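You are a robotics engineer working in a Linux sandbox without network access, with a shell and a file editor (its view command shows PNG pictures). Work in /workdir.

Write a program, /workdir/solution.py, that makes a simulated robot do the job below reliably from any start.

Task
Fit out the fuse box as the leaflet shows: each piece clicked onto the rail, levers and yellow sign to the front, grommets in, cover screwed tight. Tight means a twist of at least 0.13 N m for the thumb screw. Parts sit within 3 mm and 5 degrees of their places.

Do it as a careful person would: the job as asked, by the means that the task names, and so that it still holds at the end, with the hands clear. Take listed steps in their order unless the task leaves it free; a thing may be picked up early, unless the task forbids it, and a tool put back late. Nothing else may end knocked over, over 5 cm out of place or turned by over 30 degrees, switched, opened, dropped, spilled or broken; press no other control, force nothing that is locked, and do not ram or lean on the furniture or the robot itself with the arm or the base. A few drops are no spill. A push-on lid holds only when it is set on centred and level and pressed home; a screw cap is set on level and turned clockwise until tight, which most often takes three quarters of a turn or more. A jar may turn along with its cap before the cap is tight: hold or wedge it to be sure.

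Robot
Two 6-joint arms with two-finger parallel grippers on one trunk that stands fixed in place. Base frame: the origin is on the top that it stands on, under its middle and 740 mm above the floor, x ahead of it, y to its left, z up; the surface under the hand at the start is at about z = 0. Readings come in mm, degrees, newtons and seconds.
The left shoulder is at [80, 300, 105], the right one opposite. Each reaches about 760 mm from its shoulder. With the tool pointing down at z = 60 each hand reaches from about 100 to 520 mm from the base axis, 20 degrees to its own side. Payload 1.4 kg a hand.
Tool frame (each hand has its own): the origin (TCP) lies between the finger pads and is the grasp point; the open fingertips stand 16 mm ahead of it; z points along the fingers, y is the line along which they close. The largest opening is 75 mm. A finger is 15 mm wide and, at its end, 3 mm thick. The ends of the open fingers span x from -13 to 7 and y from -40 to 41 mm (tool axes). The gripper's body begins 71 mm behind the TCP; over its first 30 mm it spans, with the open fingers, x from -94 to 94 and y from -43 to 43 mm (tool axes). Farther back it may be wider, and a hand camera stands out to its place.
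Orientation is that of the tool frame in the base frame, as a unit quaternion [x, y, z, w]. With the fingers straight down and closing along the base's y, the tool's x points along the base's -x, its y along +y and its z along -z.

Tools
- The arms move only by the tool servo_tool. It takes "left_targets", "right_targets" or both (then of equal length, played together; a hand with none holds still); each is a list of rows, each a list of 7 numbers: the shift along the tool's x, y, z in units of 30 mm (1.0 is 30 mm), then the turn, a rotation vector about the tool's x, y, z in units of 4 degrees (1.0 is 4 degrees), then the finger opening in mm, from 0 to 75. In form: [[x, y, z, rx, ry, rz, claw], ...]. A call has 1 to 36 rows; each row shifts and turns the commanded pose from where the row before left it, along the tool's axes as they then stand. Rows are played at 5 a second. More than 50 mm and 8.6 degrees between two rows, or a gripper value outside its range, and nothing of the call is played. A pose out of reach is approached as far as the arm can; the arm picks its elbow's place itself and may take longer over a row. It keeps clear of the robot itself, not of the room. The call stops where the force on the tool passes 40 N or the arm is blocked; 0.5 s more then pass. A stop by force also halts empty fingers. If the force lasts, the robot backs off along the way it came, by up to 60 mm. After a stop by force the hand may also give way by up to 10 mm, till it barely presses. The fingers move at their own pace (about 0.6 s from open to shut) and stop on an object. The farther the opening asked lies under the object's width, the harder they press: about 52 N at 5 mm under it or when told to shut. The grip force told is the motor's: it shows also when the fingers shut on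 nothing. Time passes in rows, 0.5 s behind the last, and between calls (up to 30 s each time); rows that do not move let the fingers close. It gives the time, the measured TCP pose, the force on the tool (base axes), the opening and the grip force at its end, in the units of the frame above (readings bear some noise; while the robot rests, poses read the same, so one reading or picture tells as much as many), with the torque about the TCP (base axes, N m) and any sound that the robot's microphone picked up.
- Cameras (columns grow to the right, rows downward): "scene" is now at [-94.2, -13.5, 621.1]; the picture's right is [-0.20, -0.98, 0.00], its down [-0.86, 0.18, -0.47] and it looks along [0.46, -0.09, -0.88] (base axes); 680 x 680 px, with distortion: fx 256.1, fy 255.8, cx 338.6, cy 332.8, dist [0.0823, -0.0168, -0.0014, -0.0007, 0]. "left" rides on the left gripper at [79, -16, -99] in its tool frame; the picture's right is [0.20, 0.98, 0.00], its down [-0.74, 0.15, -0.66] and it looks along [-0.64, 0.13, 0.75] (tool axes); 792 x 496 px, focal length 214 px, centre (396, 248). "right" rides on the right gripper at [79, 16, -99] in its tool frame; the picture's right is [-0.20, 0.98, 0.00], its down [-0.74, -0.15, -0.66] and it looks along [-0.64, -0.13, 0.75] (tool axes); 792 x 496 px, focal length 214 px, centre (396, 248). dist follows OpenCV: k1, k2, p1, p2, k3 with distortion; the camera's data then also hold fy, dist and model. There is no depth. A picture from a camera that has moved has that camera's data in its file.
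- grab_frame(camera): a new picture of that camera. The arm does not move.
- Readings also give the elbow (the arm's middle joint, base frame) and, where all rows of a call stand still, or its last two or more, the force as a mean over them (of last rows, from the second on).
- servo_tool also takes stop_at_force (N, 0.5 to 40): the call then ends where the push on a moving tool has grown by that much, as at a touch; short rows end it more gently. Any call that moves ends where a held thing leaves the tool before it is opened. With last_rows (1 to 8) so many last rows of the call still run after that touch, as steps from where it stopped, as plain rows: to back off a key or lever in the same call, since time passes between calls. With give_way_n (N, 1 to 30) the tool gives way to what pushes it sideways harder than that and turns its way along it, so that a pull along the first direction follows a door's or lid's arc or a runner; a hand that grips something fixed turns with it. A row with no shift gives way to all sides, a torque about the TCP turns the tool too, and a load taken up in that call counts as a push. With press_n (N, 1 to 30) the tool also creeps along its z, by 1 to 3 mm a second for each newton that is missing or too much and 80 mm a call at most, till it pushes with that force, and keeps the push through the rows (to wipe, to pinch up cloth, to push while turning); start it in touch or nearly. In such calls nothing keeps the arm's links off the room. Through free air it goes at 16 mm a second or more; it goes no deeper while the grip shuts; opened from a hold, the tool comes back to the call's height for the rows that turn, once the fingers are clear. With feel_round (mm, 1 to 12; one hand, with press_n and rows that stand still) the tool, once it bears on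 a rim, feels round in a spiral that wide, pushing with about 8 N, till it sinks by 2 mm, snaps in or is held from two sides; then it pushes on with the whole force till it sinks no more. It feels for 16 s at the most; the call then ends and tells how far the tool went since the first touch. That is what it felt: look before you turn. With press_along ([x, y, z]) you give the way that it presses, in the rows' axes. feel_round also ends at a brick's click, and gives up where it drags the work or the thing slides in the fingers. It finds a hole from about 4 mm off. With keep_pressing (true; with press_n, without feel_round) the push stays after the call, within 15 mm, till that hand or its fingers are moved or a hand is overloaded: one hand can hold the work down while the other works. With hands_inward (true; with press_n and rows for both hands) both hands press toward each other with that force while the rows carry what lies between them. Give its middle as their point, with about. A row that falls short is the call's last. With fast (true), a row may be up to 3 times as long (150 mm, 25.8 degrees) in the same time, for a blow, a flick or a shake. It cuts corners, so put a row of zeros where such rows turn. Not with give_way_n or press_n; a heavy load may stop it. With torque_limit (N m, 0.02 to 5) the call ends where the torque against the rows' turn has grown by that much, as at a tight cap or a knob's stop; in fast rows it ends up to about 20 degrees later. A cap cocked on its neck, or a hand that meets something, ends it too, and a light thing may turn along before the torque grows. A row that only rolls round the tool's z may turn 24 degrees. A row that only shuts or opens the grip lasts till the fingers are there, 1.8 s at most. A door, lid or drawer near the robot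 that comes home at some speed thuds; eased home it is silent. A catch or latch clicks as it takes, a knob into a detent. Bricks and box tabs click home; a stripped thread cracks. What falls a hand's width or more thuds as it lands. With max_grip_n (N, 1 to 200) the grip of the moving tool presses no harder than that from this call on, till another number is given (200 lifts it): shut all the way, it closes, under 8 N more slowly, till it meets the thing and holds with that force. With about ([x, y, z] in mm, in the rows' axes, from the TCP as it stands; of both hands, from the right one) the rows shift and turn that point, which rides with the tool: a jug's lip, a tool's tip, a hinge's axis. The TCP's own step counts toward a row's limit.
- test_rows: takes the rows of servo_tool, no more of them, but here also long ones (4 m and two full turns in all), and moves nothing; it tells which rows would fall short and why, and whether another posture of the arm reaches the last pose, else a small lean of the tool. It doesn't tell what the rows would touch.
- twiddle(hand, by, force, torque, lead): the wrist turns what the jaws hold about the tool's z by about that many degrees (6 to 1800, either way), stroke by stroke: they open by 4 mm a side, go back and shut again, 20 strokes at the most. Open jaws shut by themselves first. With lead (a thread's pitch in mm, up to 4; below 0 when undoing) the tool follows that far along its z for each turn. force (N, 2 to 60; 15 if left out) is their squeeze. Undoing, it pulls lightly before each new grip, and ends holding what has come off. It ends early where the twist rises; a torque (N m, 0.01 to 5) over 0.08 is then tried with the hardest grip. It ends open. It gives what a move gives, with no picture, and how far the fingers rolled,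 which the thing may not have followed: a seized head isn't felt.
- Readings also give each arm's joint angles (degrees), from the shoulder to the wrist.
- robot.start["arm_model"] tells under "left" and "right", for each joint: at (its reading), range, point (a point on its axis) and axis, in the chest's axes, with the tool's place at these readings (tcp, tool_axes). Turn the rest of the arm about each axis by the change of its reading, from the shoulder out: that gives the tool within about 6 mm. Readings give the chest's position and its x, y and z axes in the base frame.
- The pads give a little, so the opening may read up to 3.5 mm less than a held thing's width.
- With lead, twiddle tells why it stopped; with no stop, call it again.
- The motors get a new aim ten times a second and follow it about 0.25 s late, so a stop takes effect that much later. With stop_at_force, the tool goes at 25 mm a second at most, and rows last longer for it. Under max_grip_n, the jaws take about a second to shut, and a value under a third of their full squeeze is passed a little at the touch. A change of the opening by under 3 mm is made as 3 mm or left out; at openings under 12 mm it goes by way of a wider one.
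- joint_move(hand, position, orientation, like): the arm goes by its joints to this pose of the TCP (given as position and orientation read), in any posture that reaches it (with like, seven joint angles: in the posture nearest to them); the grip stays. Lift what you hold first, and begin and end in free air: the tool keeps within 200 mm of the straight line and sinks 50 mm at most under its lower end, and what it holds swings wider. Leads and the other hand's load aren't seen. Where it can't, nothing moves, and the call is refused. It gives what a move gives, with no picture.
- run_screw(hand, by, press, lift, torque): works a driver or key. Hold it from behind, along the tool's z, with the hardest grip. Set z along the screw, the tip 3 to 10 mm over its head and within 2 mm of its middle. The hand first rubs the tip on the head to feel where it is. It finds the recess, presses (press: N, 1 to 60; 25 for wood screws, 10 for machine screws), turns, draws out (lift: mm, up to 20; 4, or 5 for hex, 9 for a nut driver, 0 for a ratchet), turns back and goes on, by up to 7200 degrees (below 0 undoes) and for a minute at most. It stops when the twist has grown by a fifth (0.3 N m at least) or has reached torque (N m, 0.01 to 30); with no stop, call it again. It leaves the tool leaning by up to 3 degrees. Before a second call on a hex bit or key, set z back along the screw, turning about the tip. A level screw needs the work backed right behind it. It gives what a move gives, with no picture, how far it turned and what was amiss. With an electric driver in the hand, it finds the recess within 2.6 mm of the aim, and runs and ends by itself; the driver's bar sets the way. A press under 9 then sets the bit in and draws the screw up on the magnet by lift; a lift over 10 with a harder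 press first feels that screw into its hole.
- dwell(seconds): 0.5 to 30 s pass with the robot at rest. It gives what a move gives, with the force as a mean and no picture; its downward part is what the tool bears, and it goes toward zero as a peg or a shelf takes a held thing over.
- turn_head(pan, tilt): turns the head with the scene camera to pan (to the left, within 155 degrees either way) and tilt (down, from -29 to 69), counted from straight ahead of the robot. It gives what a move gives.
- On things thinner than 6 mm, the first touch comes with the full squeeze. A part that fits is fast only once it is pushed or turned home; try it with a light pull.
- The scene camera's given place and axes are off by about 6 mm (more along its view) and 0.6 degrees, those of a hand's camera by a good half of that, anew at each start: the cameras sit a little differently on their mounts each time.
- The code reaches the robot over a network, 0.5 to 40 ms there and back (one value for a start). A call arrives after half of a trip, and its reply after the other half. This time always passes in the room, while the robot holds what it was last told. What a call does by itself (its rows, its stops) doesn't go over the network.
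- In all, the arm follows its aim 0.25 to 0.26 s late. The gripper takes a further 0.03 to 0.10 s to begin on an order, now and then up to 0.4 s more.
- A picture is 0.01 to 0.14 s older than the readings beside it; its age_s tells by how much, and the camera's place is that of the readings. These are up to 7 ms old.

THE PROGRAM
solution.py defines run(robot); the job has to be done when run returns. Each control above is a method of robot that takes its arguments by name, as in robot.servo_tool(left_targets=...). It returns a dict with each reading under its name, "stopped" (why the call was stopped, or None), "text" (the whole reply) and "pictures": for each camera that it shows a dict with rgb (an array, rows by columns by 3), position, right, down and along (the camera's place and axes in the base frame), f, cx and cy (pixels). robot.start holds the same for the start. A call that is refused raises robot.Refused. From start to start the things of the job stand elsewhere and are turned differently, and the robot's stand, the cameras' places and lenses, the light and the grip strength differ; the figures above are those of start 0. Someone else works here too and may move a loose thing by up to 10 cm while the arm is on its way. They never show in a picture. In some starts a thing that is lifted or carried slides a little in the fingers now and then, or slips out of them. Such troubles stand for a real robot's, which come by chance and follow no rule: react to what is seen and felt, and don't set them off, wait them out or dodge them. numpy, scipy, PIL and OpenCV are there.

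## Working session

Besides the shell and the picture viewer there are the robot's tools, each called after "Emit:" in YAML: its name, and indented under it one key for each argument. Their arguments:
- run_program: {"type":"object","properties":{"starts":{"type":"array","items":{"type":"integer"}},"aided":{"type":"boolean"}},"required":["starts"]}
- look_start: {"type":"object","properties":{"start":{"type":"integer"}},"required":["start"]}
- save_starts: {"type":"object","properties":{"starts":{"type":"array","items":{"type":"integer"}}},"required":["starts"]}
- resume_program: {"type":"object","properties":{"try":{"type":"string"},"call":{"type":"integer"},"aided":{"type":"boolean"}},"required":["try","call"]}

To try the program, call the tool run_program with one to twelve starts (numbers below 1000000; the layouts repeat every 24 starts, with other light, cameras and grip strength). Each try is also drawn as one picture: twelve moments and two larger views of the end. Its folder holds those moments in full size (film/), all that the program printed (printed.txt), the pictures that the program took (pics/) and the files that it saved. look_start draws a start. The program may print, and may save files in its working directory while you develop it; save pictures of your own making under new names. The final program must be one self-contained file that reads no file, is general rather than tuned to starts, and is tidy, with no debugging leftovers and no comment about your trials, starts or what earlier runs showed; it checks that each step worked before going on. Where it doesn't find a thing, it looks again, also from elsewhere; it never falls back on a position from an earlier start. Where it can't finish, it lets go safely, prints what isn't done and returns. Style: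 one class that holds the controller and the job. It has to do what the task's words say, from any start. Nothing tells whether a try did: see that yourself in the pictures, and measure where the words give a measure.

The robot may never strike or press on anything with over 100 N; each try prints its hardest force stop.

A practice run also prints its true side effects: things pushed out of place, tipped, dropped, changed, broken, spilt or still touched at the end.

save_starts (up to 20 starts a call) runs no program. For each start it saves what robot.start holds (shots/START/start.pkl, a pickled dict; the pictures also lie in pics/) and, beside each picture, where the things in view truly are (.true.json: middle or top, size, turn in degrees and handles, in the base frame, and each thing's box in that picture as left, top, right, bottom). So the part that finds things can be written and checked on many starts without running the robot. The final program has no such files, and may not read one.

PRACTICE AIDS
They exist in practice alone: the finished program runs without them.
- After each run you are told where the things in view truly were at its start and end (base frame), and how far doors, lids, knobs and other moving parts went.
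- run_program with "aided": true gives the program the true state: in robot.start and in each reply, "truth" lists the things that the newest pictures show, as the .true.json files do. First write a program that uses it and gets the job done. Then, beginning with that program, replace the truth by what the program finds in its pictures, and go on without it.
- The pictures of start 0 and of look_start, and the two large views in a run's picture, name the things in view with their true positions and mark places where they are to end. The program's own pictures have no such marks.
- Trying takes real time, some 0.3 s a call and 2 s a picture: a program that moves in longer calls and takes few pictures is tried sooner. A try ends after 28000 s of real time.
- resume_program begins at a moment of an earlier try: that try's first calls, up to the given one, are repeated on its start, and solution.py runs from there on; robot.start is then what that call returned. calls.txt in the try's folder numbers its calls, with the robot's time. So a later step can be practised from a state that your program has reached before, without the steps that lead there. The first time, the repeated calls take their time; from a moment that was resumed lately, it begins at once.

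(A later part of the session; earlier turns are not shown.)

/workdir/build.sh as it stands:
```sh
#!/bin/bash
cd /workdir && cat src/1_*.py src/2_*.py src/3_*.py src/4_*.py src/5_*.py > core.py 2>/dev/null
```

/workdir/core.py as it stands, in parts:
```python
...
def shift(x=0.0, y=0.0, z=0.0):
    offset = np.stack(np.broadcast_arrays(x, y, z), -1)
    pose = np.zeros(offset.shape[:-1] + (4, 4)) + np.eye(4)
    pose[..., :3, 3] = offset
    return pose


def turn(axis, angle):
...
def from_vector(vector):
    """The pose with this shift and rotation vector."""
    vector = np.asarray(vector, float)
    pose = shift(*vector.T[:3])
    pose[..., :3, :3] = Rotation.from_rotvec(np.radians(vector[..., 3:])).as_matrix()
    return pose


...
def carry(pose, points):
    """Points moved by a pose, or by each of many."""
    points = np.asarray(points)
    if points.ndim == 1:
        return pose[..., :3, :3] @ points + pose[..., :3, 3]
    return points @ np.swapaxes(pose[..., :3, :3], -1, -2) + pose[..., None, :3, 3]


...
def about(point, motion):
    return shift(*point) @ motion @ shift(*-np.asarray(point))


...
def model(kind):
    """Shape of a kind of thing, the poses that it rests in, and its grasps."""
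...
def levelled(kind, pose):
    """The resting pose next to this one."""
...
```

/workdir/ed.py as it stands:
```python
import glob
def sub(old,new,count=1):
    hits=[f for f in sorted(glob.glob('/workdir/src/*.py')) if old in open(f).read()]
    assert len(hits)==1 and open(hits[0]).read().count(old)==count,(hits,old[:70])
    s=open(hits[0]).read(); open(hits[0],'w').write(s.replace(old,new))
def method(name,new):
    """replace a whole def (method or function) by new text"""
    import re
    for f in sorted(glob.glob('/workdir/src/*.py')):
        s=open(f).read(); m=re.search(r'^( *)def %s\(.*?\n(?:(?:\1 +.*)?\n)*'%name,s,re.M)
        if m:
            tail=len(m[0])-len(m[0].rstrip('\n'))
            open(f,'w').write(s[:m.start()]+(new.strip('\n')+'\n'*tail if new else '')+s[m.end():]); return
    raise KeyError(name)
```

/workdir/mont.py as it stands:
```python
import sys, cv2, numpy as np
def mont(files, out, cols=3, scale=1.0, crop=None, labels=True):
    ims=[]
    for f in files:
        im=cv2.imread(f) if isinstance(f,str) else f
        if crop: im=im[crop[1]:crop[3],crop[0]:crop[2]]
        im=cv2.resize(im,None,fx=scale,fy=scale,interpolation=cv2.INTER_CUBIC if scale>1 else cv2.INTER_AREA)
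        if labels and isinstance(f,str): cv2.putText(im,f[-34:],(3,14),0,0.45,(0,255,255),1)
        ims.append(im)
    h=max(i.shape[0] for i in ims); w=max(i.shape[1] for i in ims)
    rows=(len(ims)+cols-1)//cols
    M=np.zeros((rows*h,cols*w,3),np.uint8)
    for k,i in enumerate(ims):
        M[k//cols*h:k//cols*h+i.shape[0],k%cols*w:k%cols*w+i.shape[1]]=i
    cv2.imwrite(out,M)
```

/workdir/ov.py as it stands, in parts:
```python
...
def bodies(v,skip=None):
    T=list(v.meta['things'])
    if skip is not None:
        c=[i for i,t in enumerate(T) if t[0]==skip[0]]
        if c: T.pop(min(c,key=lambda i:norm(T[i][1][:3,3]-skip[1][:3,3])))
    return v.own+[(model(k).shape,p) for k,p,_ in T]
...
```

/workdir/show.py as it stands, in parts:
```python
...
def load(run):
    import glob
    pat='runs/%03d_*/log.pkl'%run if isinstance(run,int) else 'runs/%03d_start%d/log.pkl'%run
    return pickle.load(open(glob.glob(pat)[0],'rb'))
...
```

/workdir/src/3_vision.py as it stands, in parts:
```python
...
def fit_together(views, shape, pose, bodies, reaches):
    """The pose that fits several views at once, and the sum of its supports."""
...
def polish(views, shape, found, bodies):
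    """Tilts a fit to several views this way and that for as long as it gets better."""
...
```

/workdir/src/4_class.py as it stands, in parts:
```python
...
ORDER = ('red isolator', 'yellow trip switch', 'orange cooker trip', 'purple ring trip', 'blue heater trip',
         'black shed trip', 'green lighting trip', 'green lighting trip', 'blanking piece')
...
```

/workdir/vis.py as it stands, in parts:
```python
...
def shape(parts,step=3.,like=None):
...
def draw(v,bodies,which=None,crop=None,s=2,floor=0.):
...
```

```bash
cd /workdir && cat > t_316b.py <<'EOF'
from off import *
run='961:316'; V=[load(run,k) for k in (107,108,109,110)]
kind=ORDER[0]; shape=model(kind).shape; B=[bodies(v) for v in V]
R=[]
for yaw in (-55,-45,-35):
  for roll in range(-45,46,15):
    for mir in (0,180):
        p=shift(373.5,665,35)@turn(Z,yaw)@turn(Y,90)@turn(Z,mir+roll)@shift(*-shape.middle)
        f=fit_together(V,shape,p,B,(10,7,5,4,3)); R.append((f.support,yaw,roll,mir,f.pose))
R.sort(key=lambda r:-r[0])
for r in R[:8]: print('%.2f'%r[0],r[1:4],carry(r[4],shape.middle),np.round(r[4][:3,:3].T.ravel(),2).tolist())
mont([draw(v,[(kind,R[0][4])],'auto',(400,300)) for v in V],'v/a.png',4)
EOF
python t_316b.py
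```

```text
3.02 (-45, 0, 180) [372.1 665.3  35.1] [0.01, -0.01, 1.0, -0.69, -0.73, 0.0, 0.73, -0.69, -0.01]
3.01 (-45, -15, 180) [372.1 665.2  35.1] [0.01, -0.01, 1.0, -0.69, -0.73, 0.0, 0.73, -0.69, -0.01]
3.01 (-45, 15, 180) [372.1 665.2  35.1] [0.01, -0.01, 1.0, -0.69, -0.73, 0.0, 0.73, -0.69, -0.01]
3.01 (-35, 0, 180) [372.1 665.3  35.1] [0.01, -0.01, 1.0, -0.69, -0.73, 0.0, 0.73, -0.69, -0.01]
2.98 (-35, -15, 180) [372.2 665.3  35.1] [0.01, -0.01, 1.0, -0.69, -0.73, 0.0, 0.73, -0.69, -0.01]
2.79 (-45, 0, 0) [372.2 665.3  35.1] [-0.01, 0.01, -1.0, 0.69, 0.73, -0.01, 0.73, -0.69, -0.01]
2.78 (-45, -15, 0) [372.2 665.3  35.1] [-0.01, 0.01, -1.0, 0.69, 0.73, -0.01, 0.73, -0.69, -0.01]
2.77 (-45, 15, 0) [372.2 665.3  35.1] [-0.01, 0.01, -1.0, 0.69, 0.73, -0.0, 0.73, -0.69, -0.01]
```

View /workdir/v/a.png

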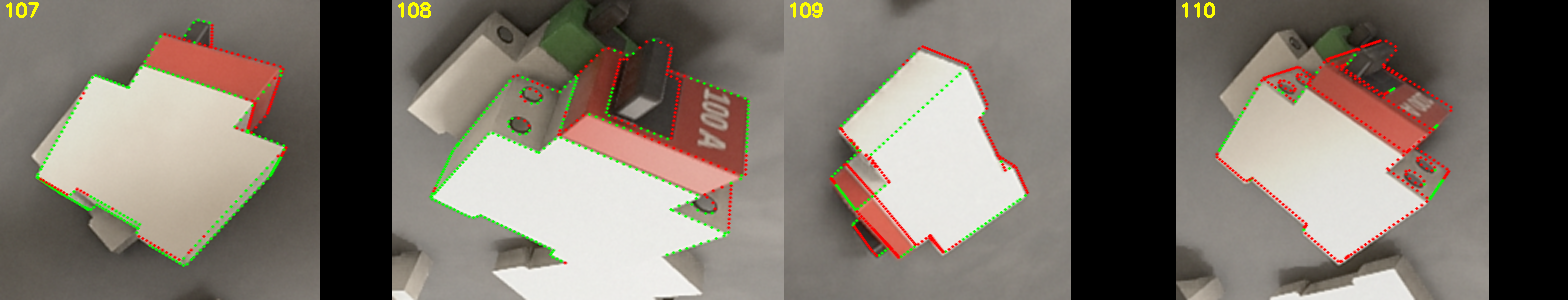

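```bash
cd /workdir && grep -n "def polish" -A32 src/*.py | cut -c1-170 && grep -n "def triangulate" -A32 src/*.py | cut -c1-170 && grep -n "def fit_together" -A30 src/*.py | cut -c1-170
```

```text
src/3_vision.py:303:def polish(views, shape, found, bodies):
src/3_vision.py-304-    """Tilts a fit to several views this way and that for as long as it gets better."""
src/3_vision.py-305-    tilts = from_vector(np.c_[np.zeros((6, 3)), 14 * np.vstack([np.eye(3), -np.eye(3)])])
src/3_vision.py-306-    for _ in range(4):
src/3_vision.py-307-        best = max((fit_together(views, shape, pose, bodies, (10, 7, 5, 4, 3))
src/3_vision.py-308-                    for pose in found.pose @ about(shape.middle, tilts)), key=lambda result: result.support)
src/3_vision.py-309-        if best.support < found.support + .05:
src/3_vision.py-310-            break
src/3_vision.py-311-        found = best
src/3_vision.py-312-    return found
src/3_vision.py-313-
src/3_vision.py-314-
src/3_vision.py-315-def glints(view, shape, poses, others, reach):
src/3_vision.py-316-    """Poses on the bench, each shifted to where a shiny shape looks most like the picture; the best come first."""
src/3_vision.py-317-    middle = carry(poses[0], shape.middle)
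src/3_vision.py-318-    centre, depth = project(view, middle), max((middle - view.pose[:3, 3]) @ view.pose[:3, 2], 60)
src/3_vision.py-319-    scale = np.hypot(view.focal[0], norm(centre - view.centre)) / depth
src/3_vision.py-320-    step = max(1.0, scale * max(shape.radius + 3, reach / 2) / 24)
src/3_vision.py-321-    half, border = (int(length * scale / step) + 2 for length in (shape.radius + 3, reach))
src/3_vision.py-322-    steps = step * np.arange(-half - border, half + border + 1)
src/3_vision.py-323-    pixels = centre + grid(steps, steps)
src/3_vision.py-324-    sight = rays(view, pixels)
src/3_vision.py-325-    seen, free = log_colours(view, pixels).mean(1), cast(others, view.pose[:3, 3], sight, 1.5).body < 0
src/3_vision.py-326-    seen = np.clip(seen - np.median(seen[free] if free.any() else seen), -.15, .7) * free
src/3_vision.py-327-    seen, sight = (array.reshape(len(steps), len(steps), -1) for array in (seen.astype('f4'), sight))
src/3_vision.py-328-    sight, swept = sight[border:-border, border:-border].reshape(-1, 3), []
src/3_vision.py-329-    for pose in poses:
src/3_vision.py-330-        drawn = np.log(cast([(shape, pose)], view.pose[:3, 3], sight).colour.mean(1), dtype='f4')
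src/3_vision.py-331-        drawn = cv2.GaussianBlur(drawn.reshape(2 * half + 1, -1), (0, 0), .8)
src/3_vision.py-332-        _, alike, _, place = cv2.minMaxLoc(cv2.matchTemplate(seen, drawn, cv2.TM_CCOEFF_NORMED))
src/3_vision.py-333-        found, = on_level(view, centre + step * (np.array([place[::-1]]) - border), middle[Z])
src/3_vision.py-334-        swept.append((alike, shift(*found - middle) @ pose))
src/3_vision.py-335-    return [pose for _, pose in sorted(swept, key=lambda result: -result[0])]
src/3_vision.py:294:def triangulate(views, shape, pose, bodies):
src/3_vision.py-295-    """Corrects a pose found in the first of some views, above all its depth, by the others."""
src/3_vision.py-296-    sight = unit(carry(pose, shape.middle) - views[0].pose[:3, 3])
src/3_vision.py-297-    pose = max(shift(*np.outer(sight, np.arange(-54, 30, 4))) @ pose,
src/3_vision.py-298-               key=lambda pose: sum(sweep(view, shape, pose, others, view.pose, 4)[0]
src/3_vision.py-299-                                    for view, others in zip(views[1:], bodies[1:])))
src/3_vision.py-300-    return fit_together(views, shape, pose, bodies, (7, 5, 4, 3))
src/3_vision.py-301-
src/3_vision.py-302-
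src/3_vision.py-303-def polish(views, shape, found, bodies):
src/3_vision.py-304-    """Tilts a fit to several views this way and that for as long as it gets better."""
src/3_vision.py-305-    tilts = from_vector(np.c_[np.zeros((6, 3)), 14 * np.vstack([np.eye(3), -np.eye(3)])])
src/3_vision.py-306-    for _ in range(4):
src/3_vision.py-307-        best = max((fit_together(views, shape, pose, bodies, (10, 7, 5, 4, 3))
src/3_vision.py-308-                    for pose in found.pose @ about(shape.middle, tilts)), key=lambda result: result.support)
src/3_vision.py-309-        if best.support < found.support + .05:
src/3_vision.py-310-            break
src/3_vision.py-311-        found = best
src/3_vision.py-312-    return found
src/3_vision.py-313-
src/3_vision.py-314-
src/3_vision.py-315-def glints(view, shape, poses, others, reach):
src/3_vision.py-316-    """Poses on the bench, each shifted to where a shiny shape looks most like the picture; the best come first."""
src/3_vision.py-317-    middle = carry(poses[0], shape.middle)
src/3_vision.py-318-    centre, depth = project(view, middle), max((middle - view.pose[:3, 3]) @ view.pose[:3, 2], 60)
src/3_vision.py-319-    scale = np.hypot(view.focal[0], norm(centre - view.centre)) / depth
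src/3_vision.py-320-    step = max(1.0, scale * max(shape.radius + 3, reach / 2) / 24)
src/3_vision.py-321-    half, border = (int(length * scale / step) + 2 for length in (shape.radius + 3, reach))
src/3_vision.py-322-    steps = step * np.arange(-half - border, half + border + 1)
src/3_vision.py-323-    pixels = centre + grid(steps, steps)
src/3_vision.py-324-    sight = rays(view, pixels)
src/3_vision.py-325-    seen, free = log_colours(view, pixels).mean(1), cast(others, view.pose[:3, 3], sight, 1.5).body < 0
src/3_vision.py-326-    seen = np.clip(seen - np.median(seen[free] if free.any() else seen), -.15, .7) * free
src/3_vision.py:283:def fit_together(views, shape, pose, bodies, reaches):
src/3_vision.py-284-    """The pose that fits several views at once, and the sum of its supports."""
src/3_vision.py-285-    for reach in reaches:
src/3_vision.py-286-        fits = [fit(view, shape, pose, others, FREELY, reaches=(reach,)) for view, others in zip(views, bodies)]
src/3_vision.py-287-        frame = pose @ fits[0].pivot
src/3_vision.py-288-        step = np.linalg.solve(sum(found.information for found in fits), sum(
src/3_vision.py-289-            found.information @ to_vector(inv(frame) @ found.pose @ found.pivot) for found in fits))
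src/3_vision.py-290-        pose = frame @ from_vector(step) @ inv(fits[0].pivot)
src/3_vision.py-291-    return Record(pose=pose, support=sum(found.support for found in fits))
src/3_vision.py-292-
src/3_vision.py-293-
src/3_vision.py-294-def triangulate(views, shape, pose, bodies):
src/3_vision.py-295-    """Corrects a pose found in the first of some views, above all its depth, by the others."""
src/3_vision.py-296-    sight = unit(carry(pose, shape.middle) - views[0].pose[:3, 3])
src/3_vision.py-297-    pose = max(shift(*np.outer(sight, np.arange(-54, 30, 4))) @ pose,
src/3_vision.py-298-               key=lambda pose: sum(sweep(view, shape, pose, others, view.pose, 4)[0]
src/3_vision.py-299-                                    for view, others in zip(views[1:], bodies[1:])))
src/3_vision.py-300-    return fit_together(views, shape, pose, bodies, (7, 5, 4, 3))
src/3_vision.py-301-
src/3_vision.py-302-
src/3_vision.py-303-def polish(views, shape, found, bodies):
src/3_vision.py-304-    """Tilts a fit to several views this way and that for as long as it gets better."""
src/3_vision.py-305-    tilts = from_vector(np.c_[np.zeros((6, 3)), 14 * np.vstack([np.eye(3), -np.eye(3)])])
src/3_vision.py-306-    for _ in range(4):
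src/3_vision.py-307-        best = max((fit_together(views, shape, pose, bodies, (10, 7, 5, 4, 3))
src/3_vision.py-308-                    for pose in found.pose @ about(shape.middle, tilts)), key=lambda result: result.support)
src/3_vision.py-309-        if best.support < found.support + .05:
src/3_vision.py-310-            break
src/3_vision.py-311-        found = best
src/3_vision.py-312-    return found
src/3_vision.py-313-
```

```bash
cd /workdir && grep -n "def hunt" -A75 src/*.py | cut -c1-170 && cat t_hunt.py && grep -n "def levelled" -A22 src/*.py | cut -c1-170
```

```text
src/4_class.py:859:    def hunt(self, kind, most):
src/4_class.py-860-        """Looks in up to so many places for a missing thing that lies on or leans against another."""
src/4_class.py-861-        shape = model(kind).shape
src/4_class.py-862-        for place in self.hiding_places()[:most * (kind in self.missing() and kind in SMALL)]:
src/4_class.py-863-            self.trace('hunt %s' % place, None)
src/4_class.py-864-            views = self.views_of(place)
src/4_class.py-865-            self.things = self.others(*[thing for thing in self.loose(*SMALL)
src/4_class.py-866-                                        if self.surplus(thing) and norm(centre_of(thing) - place) < 90])
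src/4_class.py-867-            self.chart(*self.loose(UNKNOWN), floor=0)
src/4_class.py-868-            for _ in range(min(3, len(views)) * (len(views) > 1)):
src/4_class.py-869-                bodies = [self.around(view) for view in views]
src/4_class.py-870-                fits = sorted((triangulate(views, shape, found.pose, bodies)
src/4_class.py-871-                               for found in search_askew(views[0], kind, place, 45, bodies[0])),
src/4_class.py-872-                              key=lambda found: -found.support)
src/4_class.py-873-                best = polish(views, shape, fits[0], bodies).pose
src/4_class.py-874-                poses = [fit_together(views, shape, best @ way, bodies, (4, 3)).pose for way in MIRROR]
src/4_class.py-875-                poses += [found.pose for found in fits[1:]]
src/4_class.py-876-                merits = [self.agreement(views, kind, pose) for pose in poses]
src/4_class.py-877-                if max(merits) > .62:
src/4_class.py-878-                    thing = self.add(kind, poses[np.argmax(merits)])
src/4_class.py-879-                    thing.askew = True
src/4_class.py-880-                    self.things = self.others(*[other for other in self.loose(UNKNOWN)
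src/4_class.py-881-                                                if norm(centre_of(other) - centre_of(thing)) < 90])
src/4_class.py-882-                    for view in views:
src/4_class.py-883-                        self.check_facing(view, thing)
src/4_class.py-884-                    return
src/4_class.py-885-                views.append(views.pop(0))
src/4_class.py-886-
src/4_class.py-887-    def search_for(self, kind, places):
src/4_class.py-888-        """If a thing of this kind is missing, looks for it all over the bench and then in so many hiding places."""
src/4_class.py-889-        if kind in self.missing():
src/4_class.py-890-            points = self.bench_points(30, 10)
src/4_class.py-891-            self.survey(points, 1.0 * (norm(points - BASE[self.hand], axis=1) < 800), [kind])
src/4_class.py-892-            self.hunt(kind, places)
src/4_class.py-893-
src/4_class.py-894-    @contextlib.contextmanager
src/4_class.py-895-    def other_hand(self):
src/4_class.py-896-        """Lets the other arm work for a while, with this one folded."""
src/4_class.py-897-        self.park()
src/4_class.py-898-        try:
src/4_class.py-899-            self.prepare(self.helper)
src/4_class.py-900-            yield
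src/4_class.py-901-        finally:
src/4_class.py-902-            self.stand_clear()
src/4_class.py-903-            self.hand = self.fitter
src/4_class.py-904-
src/4_class.py-905-    def park(self):
src/4_class.py-906-        """Folds the arm, turned as far to its own side as there is room."""
src/4_class.py-907-        self.chart()
src/4_class.py-908-        postures = np.array([(swing * SIDE[self.hand], *FOLDED) for swing in range(60, -61, -20)])
src/4_class.py-909-        self.travel(self.forward(postures[np.argmax(self.room(postures))]))
src/4_class.py-910-
src/4_class.py-911-    def take_stock(self):
src/4_class.py-912-        """Finds the bench, the box and the loose things, and calibrates the arm that is to fit them."""
src/4_class.py-913-        views = self.look_round()
src/4_class.py-914-        for self.hand in SIDE:
src/4_class.py-915-            self.take_aim()
src/4_class.py-916-            self.glide([np.r_[self.aimed()[0], FOLDED]])
src/4_class.py-917-        views += self.look_round()
src/4_class.py-918-        self.find_bench(views)
src/4_class.py-919-        if not self.find_box(views):
src/4_class.py-920-            for self.hand in SIDE:
src/4_class.py-921-                self.glide([(-35 * SIDE[self.hand], *FOLDED)])
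src/4_class.py-922-            views = self.look_round((-75, -25, 25, 75))
src/4_class.py-923-            self.find_bench(views)
src/4_class.py-924-            if not self.find_box(views):
src/4_class.py-925-                raise RuntimeError('the box and its leaflet are not to be seen')
src/4_class.py-926-        self.find_walls(views)
src/4_class.py-927-        points = self.bench_points(30, 10)
src/4_class.py-928-        weights = np.ones(len(points))
src/4_class.py-929-        for view in views:
src/4_class.py-930-            weights[in_sight(view, points, self.around(view), 15)] = 0
src/4_class.py-931-        for view in views:
src/4_class.py-932-            weights[within(points, self.stray_points(view, 15), 25)] = 2
src/4_class.py-933-        self.fitter, self.helper = sorted(SIDE, key=lambda hand: norm(BASE[hand] - self.box.pose[:3, 3]))
src/4_class.py-934-        self.hand = self.helper
from off import *
def ks(run,n):
    L=open(folder(run)+'/log.txt').read().split('\n'); i=[i for i,l in enumerate(L) if ' hunt ' in l][n]; call=int(L[i].split()[0])
    place=np.array(re.findall(r'-?\d+\.?\d*',L[i].split('hunt')[1]),float); kind=[l for l in L[:i] if 'RECOVER' in l][-1].split('RECOVER ')[1].split(' held')[0]
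    K=[int(p[-7:-4]) for p in sorted(glob.glob(folder(run)+'/log/*.pkl')) if pickle.load(open(p,'rb'))['call']>call][:4]
    return run,K,kind,place
cases={'a':[('961:316',[107,108,109,110],ORDER[0],np.array([378.5,687.9,0])),('961:316',[111,112,113,114],ORDER[0],np.array([315,635,0.]))],'b':[ks('60:85',0),ks('60:84',0),ks('60:87',0)]}[sys.argv[1]]
for run,K,kind,place in cases:
  V=[load(run,k) for k in K]; shape=model(kind).shape
  for r in range(3 if run[0]=='9' or run=='60:85' else 1):
    B=[bodies(v) for v in V]; t=time.time()
    F=sorted((triangulate(V,shape,c.pose,B) for c in search_askew(V[0],kind,place,45,B[0])),key=lambda f:-f.support); t1=time.time()
    P=polish(V,shape,F[0],B)
    print(run,r,kind,' '.join('%.2f'%f.support for f in F),'-> %.2f'%P.support,carry(P.pose,shape.middle),P.pose[2,:3].round(2),['%.2f'%track(v,shape,P.pose,b,(3,3,2,2,2,2)).support for v,b in zip(V,B)],'%.0f+%.0fs'%(t1-t,time.time()-t1),flush=True)
    V.append(V.pop(0))
src/2_shapes.py:314:def levelled(kind, pose):
src/2_shapes.py-315-    """The resting pose next to this one."""
src/2_shapes.py-316-    thing = model(kind)
src/2_shapes.py-317-    up = pose[2, :3]
src/2_shapes.py-318-    rest = max(thing.rests, key=lambda rest: rest[2, 2] * up[2] if kind == SCREW and abs(up[2]) > .7
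src/2_shapes.py-319-               else -abs(rest[2, 2]) if kind == SCREW else rest[2, :3] @ up)
src/2_shapes.py-320-    axis = Z if abs(rest[2, 2]) < .5 else X
src/2_shapes.py-321-    heading = np.degrees(np.arctan2(pose[1, axis], pose[0, axis]) - np.arctan2(rest[1, axis], rest[0, axis]))
src/2_shapes.py-322-    level = turn(Z, heading) @ rest
src/2_shapes.py-323-    return shift(*(carry(pose, thing.shape.middle) - carry(level, thing.shape.middle))[:2]) @ level
src/2_shapes.py-324-
src/2_shapes.py-325-
```

```bash
cd /workdir && cat > e2.py <<'EOF'
from ed import *
sub('''def polish(views, shape, found, bodies):
    """Tilts a fit to several views this way and that for as long as it gets better."""
    tilts = from_vector(np.c_[np.zeros((6, 3)), 14 * np.vstack([np.eye(3), -np.eye(3)])])
    for _ in range(4):
        best = max((fit_together(views, shape, pose, bodies, (10, 7, 5, 4, 3))
                    for pose in found.pose @ about(shape.middle, tilts)), key=lambda result: result.support)
        if best.support < found.support + .05:
            break
        found = best
    return found
''','''def polish(views, kind, found, bodies):
    """Levels a fit to several views, and tilts it this way and that, for as long as it gets better."""
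    shape = model(kind).shape
    tilts = from_vector(np.c_[np.zeros((6, 3)), 14 * np.vstack([np.eye(3), -np.eye(3)])])
    for _ in range(4):
        level = levelled(kind, found.pose)
        level = shift(*carry(found.pose, shape.middle) - carry(level, shape.middle)) @ level
        starts = [level, shift(0, 0, 8) @ level, *found.pose @ about(shape.middle, tilts)]
        best = max((fit_together(views, shape, pose, bodies, (10, 7, 5, 4, 3)) for pose in starts),
                   key=lambda result: result.support)
        if best.support < found.support + .05:
            break
        found = best
    return found
''')
sub("polish(views, shape, fits[0], bodies)","polish(views, kind, fits[0], bodies)")
EOF
python e2.py && ./build.sh && sed -i 's/polish(V,shape/polish(V,kind/' t_hunt.py && (python t_hunt.py a > /tmp/a.txt 2>&1 & python t_hunt.py b > /tmp/b.txt 2>&1; wait); cat /tmp/a.txt /tmp/b.txt
```

```text
961:316 0 red isolator 1.07 1.01 1.00 0.94 -> 3.02 [372.1 665.3  35.1] [ 1.  0. -0.] ['0.83', '0.73', '0.85', '0.74'] 22+4s
961:316 1 red isolator 0.69 0.60 0.51 0.39 -> 0.69 [368.  679.6  24. ] [-0.6 -0.6 -0.6] ['0.44', '0.21', '0.12', '0.15'] 34+2s
961:316 2 red isolator 1.04 0.98 0.94 0.81 -> 3.02 [372.1 665.3  35.1] [ 1.  0. -0.] ['0.85', '0.74', '0.83', '0.73'] 27+4s
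961:316 0 red isolator 0.79 0.77 0.70 0.56 -> 0.79 [357.5 674.1  36.4] [ 0.7  0.3 -0.7] ['0.37', '0.10', '0.18', '0.20'] 29+2s
961:316 1 red isolator 1.17 1.16 1.14 1.01 -> 1.17 [366.3 683.6  36.3] [-0.  -0.4  0.9] ['0.74', '0.15', '0.19', '0.18'] 25+2s
961:316 2 red isolator 0.95 0.95 0.76 0.75 -> 1.58 [354.  682.8  34.8] [1. 0. 0.] ['0.43', '0.36', '0.40', '0.41'] 30+4s
60:85 0 red isolator 0.82 0.68 0.53 0.31 -> 1.61 [261.4 284.   53.4] [-0.   0.2  1. ] ['0.85', '0.75', '0.72', '0.66'] 41+5s
60:85 1 red isolator 3.12 2.58 0.52 0.40 -> 3.12 [260.4 284.7  56. ] [0.  0.1 1. ] ['0.73', '0.75', '0.71', '0.85'] 32+3s
60:85 2 red isolator 0.73 0.68 0.46 0.44 -> 0.80 [323.3 257.4  33.4] [ 0.6  0.6 -0.5] ['0.29', '0.28', '0.20', '0.15'] 41+7s
60:84 0 yellow trip switch 3.29 2.83 1.93 0.85 -> 3.29 [198.7 341.1  56.7] [0.8 0.1 0.6] ['0.89', '0.92', '0.70', '0.77'] 44+4s
60:87 0 red isolator 3.44 2.94 0.76 0.74 -> 3.44 [271.6 267.7  56.4] [-0.   0.1  1. ] ['0.90', '0.74', '0.89', '0.86'] 41+3s
```

```bash
cd /workdir && cat t_316.py && timeout 560 python t_316.py 247 2>&1 | tail -30 | cut -c1-200
```

```text
from replay import *
import io,contextlib
s=replay(61,316,88)
if not os.path.exists('st.pkl'):
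    with contextlib.redirect_stdout(io.StringIO()):
        try: s.take_stock()
        except End: pass
    s.surveying=False; s.audit(316); s.checkpoint('x'); os.rename('state_x.pkl','st.pkl')
s=replay(61,316,int(sys.argv[1])); s.restore('st.pkl'); s.k=100
r=s.robot.r; r.files=[p for p in r.files if int(os.path.basename(p).split('_')[0])>=196]
for g,st in zip(s.loose(GROMMET),s.steps()): g.pose=s.box.pose@st[2]; g.seated=True
t=s.loose(ORDER[0])[0]; t.pose=shift(*(np.array([390,660,70])-centre_of(t)))@t.pose
s.reading['left_width']=0
try: FuseBoxFitter.recover(s,t)
except End: pass
s.audit(316)
35 t0 #106 id [358.8 626.8] 31 -> None | cabl 0.44/93/0.29/0.6
35 t0 #106 id [369.9 713.6] 22 -> None | blan 0.43/110/0.39/1.0
35 t0 hunt [378.5 687.9   0. ]
PIC 221_left.png
PIC 225_left.png
PIC 228_left.png
PIC 232_left.png
39 t0 agreement [372. 665.  35.] [0.83, 0.73, 0.85, 0.74]
39 t0 agreement [372. 665.  35.] [0.8, 0.64, 0.81, 0.69]
39 t0 agreement [374. 667.  35.] [0.5, 0.11, 0.46, 0.28]
39 t0 agreement [373. 666.  34.] [0.48, 0.11, 0.41, 0.14]
39 t0 agreement [373. 666.  37.] [0.45, 0.11, 0.45, 0.2]
  map box [288.4 350.3  35.1]
  map leaflet  err [ 3.1  1.1 -0.5] [-89.9   0.    0. ] | y-90 t0 f0.0
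  map cover    err [ 4.  -2.2  0.5] [ 7.   0.  -0.2] | y7 t0 f6.3
  map screw holder [224.4 -91.9   7.5]
  map thumb sc err [ 3.9 -1.8  0.4] [89.8  0.5 -0.4] | y-90 t0 f0.0
  map thumb sc err [ 4.5 -1.4 -0.1] [89.8  0.5 -0.4] | y-90 t0 f0.0
  map black sh err [2.5 0.5 0.1] [-151.9   90. ] | y-151 t90 f22.8
  map blue hea err [ 1.3  2.2 -0.6] [74.8 -0.3  0.2] | y74 t0 f30.8
  map purple r err [ 2.  -0.7  0.7] [-165.3   90. ] | y-165 t90 f14.1
  map blanking err [ 2.8 -0.2  0. ] [-162.4   -0.4   -0.2] | y17 t0 f0.0
  map green li err [ 1.3  0.7 -1.3] [24.5 90. ] | y25 t90 f5.1
  map orange c err [ 1.7 -0.6 -0. ] [-3.6 90. ] | y-3 t90 f3.3
  map cable gr err [ 44.8 489.4  43.4] [-89.9   0.    0. ] | y-64 t0 f0.0
  map cable gr err [ 44.9 369.4  43.4] [-89.9   0.    0. ] | y-64 t0 f0.0
  map yellow t err [0.5 0.4 1.2] [73. 90.] | y74 t90 f0.0
  map unknown [405. 755.  18.]
  map red isol err [-163.9  -24.8   17.1] [-43.5  90. ] | y-35 t90 f19.5
  missing {'green lighting trip'} bench 0.0 [ 699 1101   90  400] 1
```

```bash
cd /workdir && wc -l src/*.py && grep -n "    def " src/5_job.py | cut -c1-120
```

```text
   173 src/1_geometry.py
   325 src/2_shapes.py
   369 src/3_vision.py
  1224 src/4_class.py
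   315 src/5_job.py
  2406 total
4:    def survey_seat(self):
11:    def hold_at(self, pose, tolerance):
16:    def reaches(self, pose):
19:    def offset(self, pose):
24:    def press(self, pose, force=(0, 0, 0), rows=4):
30:    def snap_in(self, home, count):
40:    def on_rail(self):
43:    def leave(self, pose, room=12):
52:    def clip_on(self, thing, place):
72:    def secure(self, *_):
91:    def slot_in(self, thing, place):
115:    def put_on(self, thing, place):
133:    def stand_in(self, thing, place):
156:    def start_thread(self, home):
174:    def twist_along(self, path):
183:    def tighten(self, _, place):
218:    def choose(self, kind, place):
231:    def put_away(self):
246:    def recover(self, thing):
261:    def steps(self):
269:    def do_step(self, action, kind, place):
287:    def stand_clear(self):
296:    def work(self):
311:    def trace(self, tag, home):
314:    def mark(self, name):
```

```bash
cd /workdir && cat src/5_job.py
```

```text
    # ------------------------------------------------------------ fitting

    def survey_seat(self):
        """Measures the held thing and the box in one picture. Returns the box's pose as seen from here."""
        view = self.look()
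        self.measure_grip(view)
        found = self.sight_box(view)
        return found.pose if found.support > .3 else self.box.pose

    def hold_at(self, pose, tolerance):
        goal = pose @ inv(self.grip)
        self.move(goal)
        self.settle(goal, tolerance, self.grip[:3, 3])

    def reaches(self, pose):
        return self.inverse(pose @ inv(self.grip))[1] > 1.5

    def offset(self, pose):
        """Where the held thing is, seen from a pose, with the arm's bending under load taken off."""
        q = self.joints()
        return to_vector(inv(pose) @ self.forward(q - SAG * STIFFNESS * (self.aimed() - q)) @ self.grip)

    def press(self, pose, force=(0, 0, 0), rows=4):
        """Aims the held thing at a pose and beyond, so that it presses with a force in the pose's axes."""
        aim = self.pushing(pose @ inv(self.grip), pose[:3, 3], pose[:3, :3] @ force)
        rows = max(rows, int(max(apart(*self.forward([self.aimed(), aim])) / np.array([25, 5]))) + 1)
        self.play(np.linspace(self.aimed(), aim, rows + 1)[1:])

    def snap_in(self, home, count):
        """Presses the held piece, harder and harder, until so many pieces are on the rail. Tells whether it snapped."""
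        before = self.snaps
        for force in (12, 24, 32, 39, 46, 52):
            if self.snaps - self.pops < count:
                self.press(home, (.5, 0, -force))
        self.trace('pressed', home)
        self.press(home); self.trace('relaxed', home)
        return self.snaps > before or self.snaps - self.pops >= count

    def on_rail(self):
        return [thing for thing in self.things if thing.kind in CAPS and thing.seated]

    def leave(self, pose, room=12):
        """Lets go of a thing that is in its place."""
        thing = self.held
        thing.seated = True
        try:
            self.let_go(room)
        finally:
            thing.pose = pose

    def clip_on(self, thing, place):
        """Hooks a piece's front foot on the rail, against its neighbour or the end stop, and presses it home."""
        seat = self.fetch(thing, place)
        self.travel(self.box.pose @ shift(-9, 0, 22) @ seat @ inv(self.grip), .7)
        tilt, beside = about((0, 18, 0), turn(X, 3.5)), 10 if thing.kind == ORDER[0] else 20
        for aside in (1.5, 2.5, 3.5, 4.5):
            home = self.survey_seat() @ place
            turned = inv(place) @ seat
            self.grip = self.grip @ inv(turned)
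            seat = place
            self.press(home @ shift(-4, -3, beside) @ tilt); self.trace('beside', home)
            self.press(home @ shift(0, -3, beside) @ tilt, (aside, 0, 0)); self.trace('against', home)
            self.press(home @ shift(0, -3, 4) @ tilt, (1.5, 0, -2)); self.trace('touch', home)
            self.press(home @ shift(0, 0, 2) @ tilt, (1.5, 3, -2)); self.trace('hook', home)
            self.press(home @ shift(0, 0, 1), (1, 2, -4)); self.trace('level', home)
            if self.offset(home)[Z] < 4 and self.snap_in(home, len(self.on_rail()) + 1):
                return self.leave(self.box.pose @ place)
            self.press(home @ shift(-2, 0, 24))
        raise RuntimeError('the %s does not click in' % thing.kind)

    def secure(self, *_):
        """Presses the pieces down again if one was heard to pop off the rail and not to snap back."""
        pieces = self.on_rail()
        for piece in sorted(pieces, key=lambda piece: carry(inv(self.box.pose), piece.pose[:3, 3])[X]):
            if self.snaps - self.pops >= len(pieces):
                return
            self.chart(*pieces)
            grasps = [grasp for grasp in model(piece.kind).grasps if grasp.seats]
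            grasp = grasps[self.grasp_costs(piece.pose[None], grasps, 12).argmin()]
            self.arm.opening = grasp.width + 12
            self.travel(piece.pose @ grasp.pose)
            self.settle(piece.pose @ grasp.pose, tries=2)
            self.set_fingers(0)
            self.held, self.grip, self.span = piece, inv(grasp.pose), self.width
            self.snap_in(piece.pose, len(pieces))
            self.leave(piece.pose)
        if self.snaps - self.pops < len(pieces):
            print('A piece may not be clicked in.')

    def slot_in(self, thing, place):
        """Dips a corner of a grommet into its notch, slides it up to the notch's side and pushes it down."""
        seat = self.fetch(thing, place)
        tilts = [turn(Y, 13 * way) for way in BOTH]
        k = np.argmax([self.inverse(self.box.pose @ seat @ shift(z=34) @ tilt @ inv(self.grip))[1] for tilt in tilts])
        way, tilt = BOTH[k], tilts[k]
        self.travel(self.box.pose @ seat @ shift(-4 * way, 0, 42) @ tilt @ inv(self.grip), .7)
        for across in (0, 0, 1.3, -1.3, 2.5, -2.5):
            home = self.survey_seat() @ seat @ shift(y=across)
            aside = way * 6
            self.hold_at(home @ shift(-4 * way, 0, 35) @ tilt, .8); self.trace('over', home)
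            self.press(home @ shift(-4 * way, 0, 23) @ tilt); self.trace('dip', home)
            if self.offset(home)[Z] < 29:
                self.press(home @ shift(z=23.5) @ tilt, (aside, 0, 0)); self.trace('hook', home)
                self.press(home @ shift(z=22) @ turn(Y, 3 * way), (aside, 0, -2)); self.trace('level', home)
                self.press(home @ shift(z=14), (aside / 2, 0, -3)); self.trace('half', home)
                if self.offset(home)[Z] < 20:
                    for force in (5, 15, 28):
                        self.press(home, (0, 0, -force)); self.trace('press', home)
                    self.press(home); self.trace('relaxed', home)
                    return self.leave(self.box.pose @ seat)
            self.press(home @ shift(-4 * way, 0, 42) @ tilt)
        raise RuntimeError('the grommet does not go into its notch')

    def put_on(self, thing, place):
        """Dips the front right corner of the cover's window beside the pieces, slides it up to them and lowers it."""
        self.fetch(thing, place)
        tilt = about((-100, 23, 0), turn(X, 4) @ turn(Y, 1))
        self.travel(self.box.pose @ place @ shift(3, -3, 36) @ inv(self.grip), .6)
        for _ in range(5):
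            home = self.survey_seat() @ place
            self.hold_at(home @ shift(3, -3, 25) @ tilt, 1.2); self.trace('over', home)
            self.press(home @ shift(3, -3, 12) @ tilt, (0, 0, -1.5)); self.trace('touch', home)
            self.press(home @ shift(z=10) @ tilt, (-3, 3, -1.5)); self.trace('hook', home)
            self.press(home @ shift(z=5), (-1.5, 1.5, -3)); self.trace('level', home)
            self.press(home, (0, 0, -5)); self.trace('down', home)
            self.press(home); self.trace('relaxed', home)
            if self.offset(home)[Z] < 3:
                return self.leave(self.box.pose @ place)
            self.press(home @ shift(z=32))
        raise RuntimeError('the cover does not go on')

    def stand_in(self, thing, place):
        """Rocks a screw's tip into the cover's hole, stirs it into the post and starts the thread."""
        seat = self.fetch(thing, place)
        cover = next(other for other in self.things if other.kind == COVER)
        self.travel(self.box.pose @ seat @ shift(z=24) @ inv(self.grip), .7)
        for attempt, heading in enumerate((0, 180, 90, 270) * 2):
            view = self.look()
            self.measure_grip(view)
            found = track(view, cover.shape, cover.pose, self.around(view, cover), (2, 2, 1, .3, .3, .5), cover.pose)
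            home = (found.pose if found.support > .4 else cover.pose) @ shift(z=-RIM) @ seat
            way = turn(Z, heading)
            tilt, short = way @ turn(Y, 5 + .7 * attempt) @ inv(way), shift(*carry(way, (-1.5, 0, 0)))
            if not self.reaches(home @ shift(z=15) @ tilt):
                continue
            self.hold_at(home @ short @ shift(z=15) @ tilt, .7); self.trace('over', home)
            self.press(home @ short @ shift(z=9) @ tilt, (0, 0, -1), 8); self.trace('touch', home)
            self.press(home @ shift(z=9) @ tilt, carry(way, (2, 0, -1.2)), 12); self.trace('hook', home)
            self.press(home @ shift(z=7), carry(way, (1.5, 0, -2.5)), 8); self.trace('level', home)
            if self.offset(home)[Z] < 10 + attempt / 2 and self.start_thread(home):
                return self.leave(self.box.pose @ seat @ shift(z=4), 14)
            self.press(home @ shift(z=24))
        raise RuntimeError('the screw does not find its thread')

    def start_thread(self, home):
        """Stirs the held screw in the cover's hole and turns it a little. Tells whether it holds against a pull."""
        turns = [pose for pose in home @ turn(Z, np.arange(15, -26, -5)) if self.reaches(pose @ shift(z=5))] or [home]
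        for heading in (0, 180, 90, 270, 45, 225, 135, 315):
            self.press(turns[0] @ shift(z=5), carry(turn(Z, heading), (3.5, 0, -2)), 3)
            if norm(self.offset(home)[:2]) > 9:
                self.trace('astray', home)
                return False
        self.press(turns[0] @ shift(z=5), (0, 0, -4)); self.trace('down', home)
        self.press(turns[-1] @ shift(z=5), (0, 0, -4))
        self.press(turns[-1] @ shift(z=5), (0, 0, -1)); self.trace('turned', home)
        low = self.offset(home)[Z]
        self.press(turns[-1] @ shift(z=low + 4), (0, 0, 6)); self.trace('pull', home)
        if self.offset(home)[Z] > low + 2.5:
            return False
        self.press(turns[-1] @ shift(z=low))
        return True

    def twist_along(self, path):
        """The twist that the wrist feels in slow steps through these joint angles, once the slack is taken up."""
        twists = []
        for angles in path:
            self.play([angles])
            twists.append(self.reading[self.hand + '_wrist_torque'][Z])
        self.trace('twists %s' % twists, None)
        return np.mean(twists[1:])

    def tighten(self, _, place):
        """Turns a screw clockwise, stroke by stroke, until the wrist feels well over the twist asked for."""
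        self.do_step(self.stand_in, SCREW, place)
        screw, = self.fitted(SCREW, place)
        self.chart(screw)
        poses = self.box.pose @ place @ shift(z=2.5) @ turn(Z, -np.arange(0, 720, 3)) @ model(SCREW).grasps[0].pose
        q, slack = self.inverse(poses)
        good = (slack > 6) & (self.clearance(q, 36) > 3)
        arc = max(np.split(np.arange(len(q)), np.nonzero(~good)[0]), key=len)[1:]
        if len(arc) < 20:
            raise RuntimeError('no room to turn the screw')
        back, forth = q[arc], self.inverse(shift(z=-2) @ poses[arc])[0]
        self.arm.opening = 36
        self.travel(poses[arc[0]])
        firm = False
        for _ in range(2400 // len(arc) + 4):
            self.settle(poses[arc[0]], 1.5, tries=2)
            self.set_fingers(0)
            if not 14 < self.width < 21:
                self.things, self.lost = self.others(*[screw] * (self.width < 5)), centre_of(screw)
                raise RuntimeError('the fingers miss the screw')
            tight = firm and self.twist_along(forth[1:6]) > TWIST
            if tight:
                self.relax()
            else:
                firm = 'torque' in (self.follow(forth[5 * firm:], torque_limit=.14) or '')
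            self.set_fingers(36)
            if tight:
                screw.pose = self.box.pose @ place
                return
            self.glide(back[np.argmin(abs(back - self.aimed()).max(1))::-1])
        raise RuntimeError('the screw does not get tight')

    # ------------------------------------------------------------ the whole job

    def choose(self, kind, place):
        """The loose thing of a kind that is easiest to bring to a place."""
        self.search_for(kind, 7)
        if kind in self.missing() and self.hand == self.fitter:
            with self.other_hand():
                self.search_for(kind, 2)
        if not self.loose(kind):
            self.search_for(kind, 3)
        things = self.loose(kind)
        if not things:
            raise LookupError('no %s is to be seen' % kind)
        return min(things, key=lambda thing: self.plan(thing, self.box.pose @ place).cost) if things[1:] else things[0]

    def put_away(self):
        """Sets the held thing down close by, where it can be taken again; if need be, tilted as it is held."""
        thing, tool = self.held, self.tool()
        pose, fingers = tool @ self.grip, carry(tool, gripper(self.hand, round(self.width)).skin)
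        lowest = min(carry(pose, thing.shape.corners)[:, Z].min(), fingers[:, Z].min() - 4)
        self.chart()
        for rests in (None, [shift(*-carry(pose, thing.shape.middle)[:2], -lowest) @ pose]):
            places = self.free_places(thing, 900, rests)
            costs = (self.grasp_costs(places, [Record(pose=inv(self.grip), width=self.width, cost=0)])[:, 0]
                     + np.minimum(self.grasp_costs(places, model(thing.kind).grasps).min(1), 99))
            if np.isfinite(costs).any():
                thing.askew = bool(rests)
                return self.set_down(places[np.argmin(costs + apart(places, pose)[0] / 100)])
        raise RuntimeError('no room to set the %s down' % thing.kind)

    def recover(self, thing):
        """Frees the hand, or else looks for a thing round where it was last known to be."""
        if self.held:
            return self.leave(self.held.pose) if self.held.seated else self.put_away()
        self.set_fingers(min(75, round(self.width) + 20))
        if thing and not thing.seated:
            self.things, self.lost = self.others(thing), centre_of(thing)
            points, known = self.bench_points(30, 10), self.others()
            points = points[np.argsort(norm(points - self.lost, axis=1))[:100]]
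            self.survey(points, np.ones(len(points)), [thing.kind], 6)
            for found in self.others(*known):
                if found.kind == thing.kind == GROMMET:
                    found.pose = tipped_over(thing.pose, found.pose)
            self.hunt(thing.kind, 2)

    def steps(self):
        """The leaflet's steps: what is done, the kind of thing that it takes, and its place in the box."""
        widths = np.array([18 * (1 + (kind in WIDE)) for kind in ORDER])
        return ([(self.slot_in, GROMMET, shift(NOTCH_X * side, WALL_Y, NOTCH_Z)) for side in BOTH]
                + [(self.clip_on, kind, shift(x, 0, FOOT)) for kind, x in zip(ORDER, 99 - widths.cumsum() + widths / 2)]
                + [(self.secure, None, None), (self.put_on, COVER, shift(z=RIM))]
                + [(self.stand_in, SCREW, post) for post in POSTS] + [(self.tighten, None, post) for post in POSTS])

    def do_step(self, action, kind, place):
        """Tries a step until it works, shunning the poses in which the hand has come to grief."""
        thing, self.mishaps = None, []
        for attempt in range(8):
            try:
                if attempt:
                    self.recover(thing)
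                if kind and place.ndim == 2 and self.fitted(kind, place):
                    return
                thing = kind and self.choose(kind, place)
                return action(thing, place)
            except self.troubles as trouble:
                if thing and thing.seated:
                    return
                print('Trying again: %s.' % trouble)
                self.mishaps.append(self.tool())
        raise RuntimeError('no more tries')

    def stand_clear(self):
        """Sets down what the hand holds and folds the arm."""
        for _ in range(3):
            try:
                self.recover(None)
                return self.park()
            except self.troubles as trouble:
                print('While standing clear: %s.' % trouble)

    def work(self):
        steps = self.steps()
        try:
            self.take_stock()
            self.mark('stock')
            while steps:
                self.do_step(*steps[0])
                steps.pop(0)
                self.mark('s%d' % (16 - len(steps)))
            print('The fuse box is fitted out.')
        except (LookupError, *self.troubles) as trouble:
            print('Stopped: %s.' % trouble)
            print('Not done: %s.' % ', '.join(kind or action.__name__ for action, kind, _ in steps))
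        self.stand_clear()

    def trace(self, tag, home):
        pass

    def mark(self, name):
        pass
```

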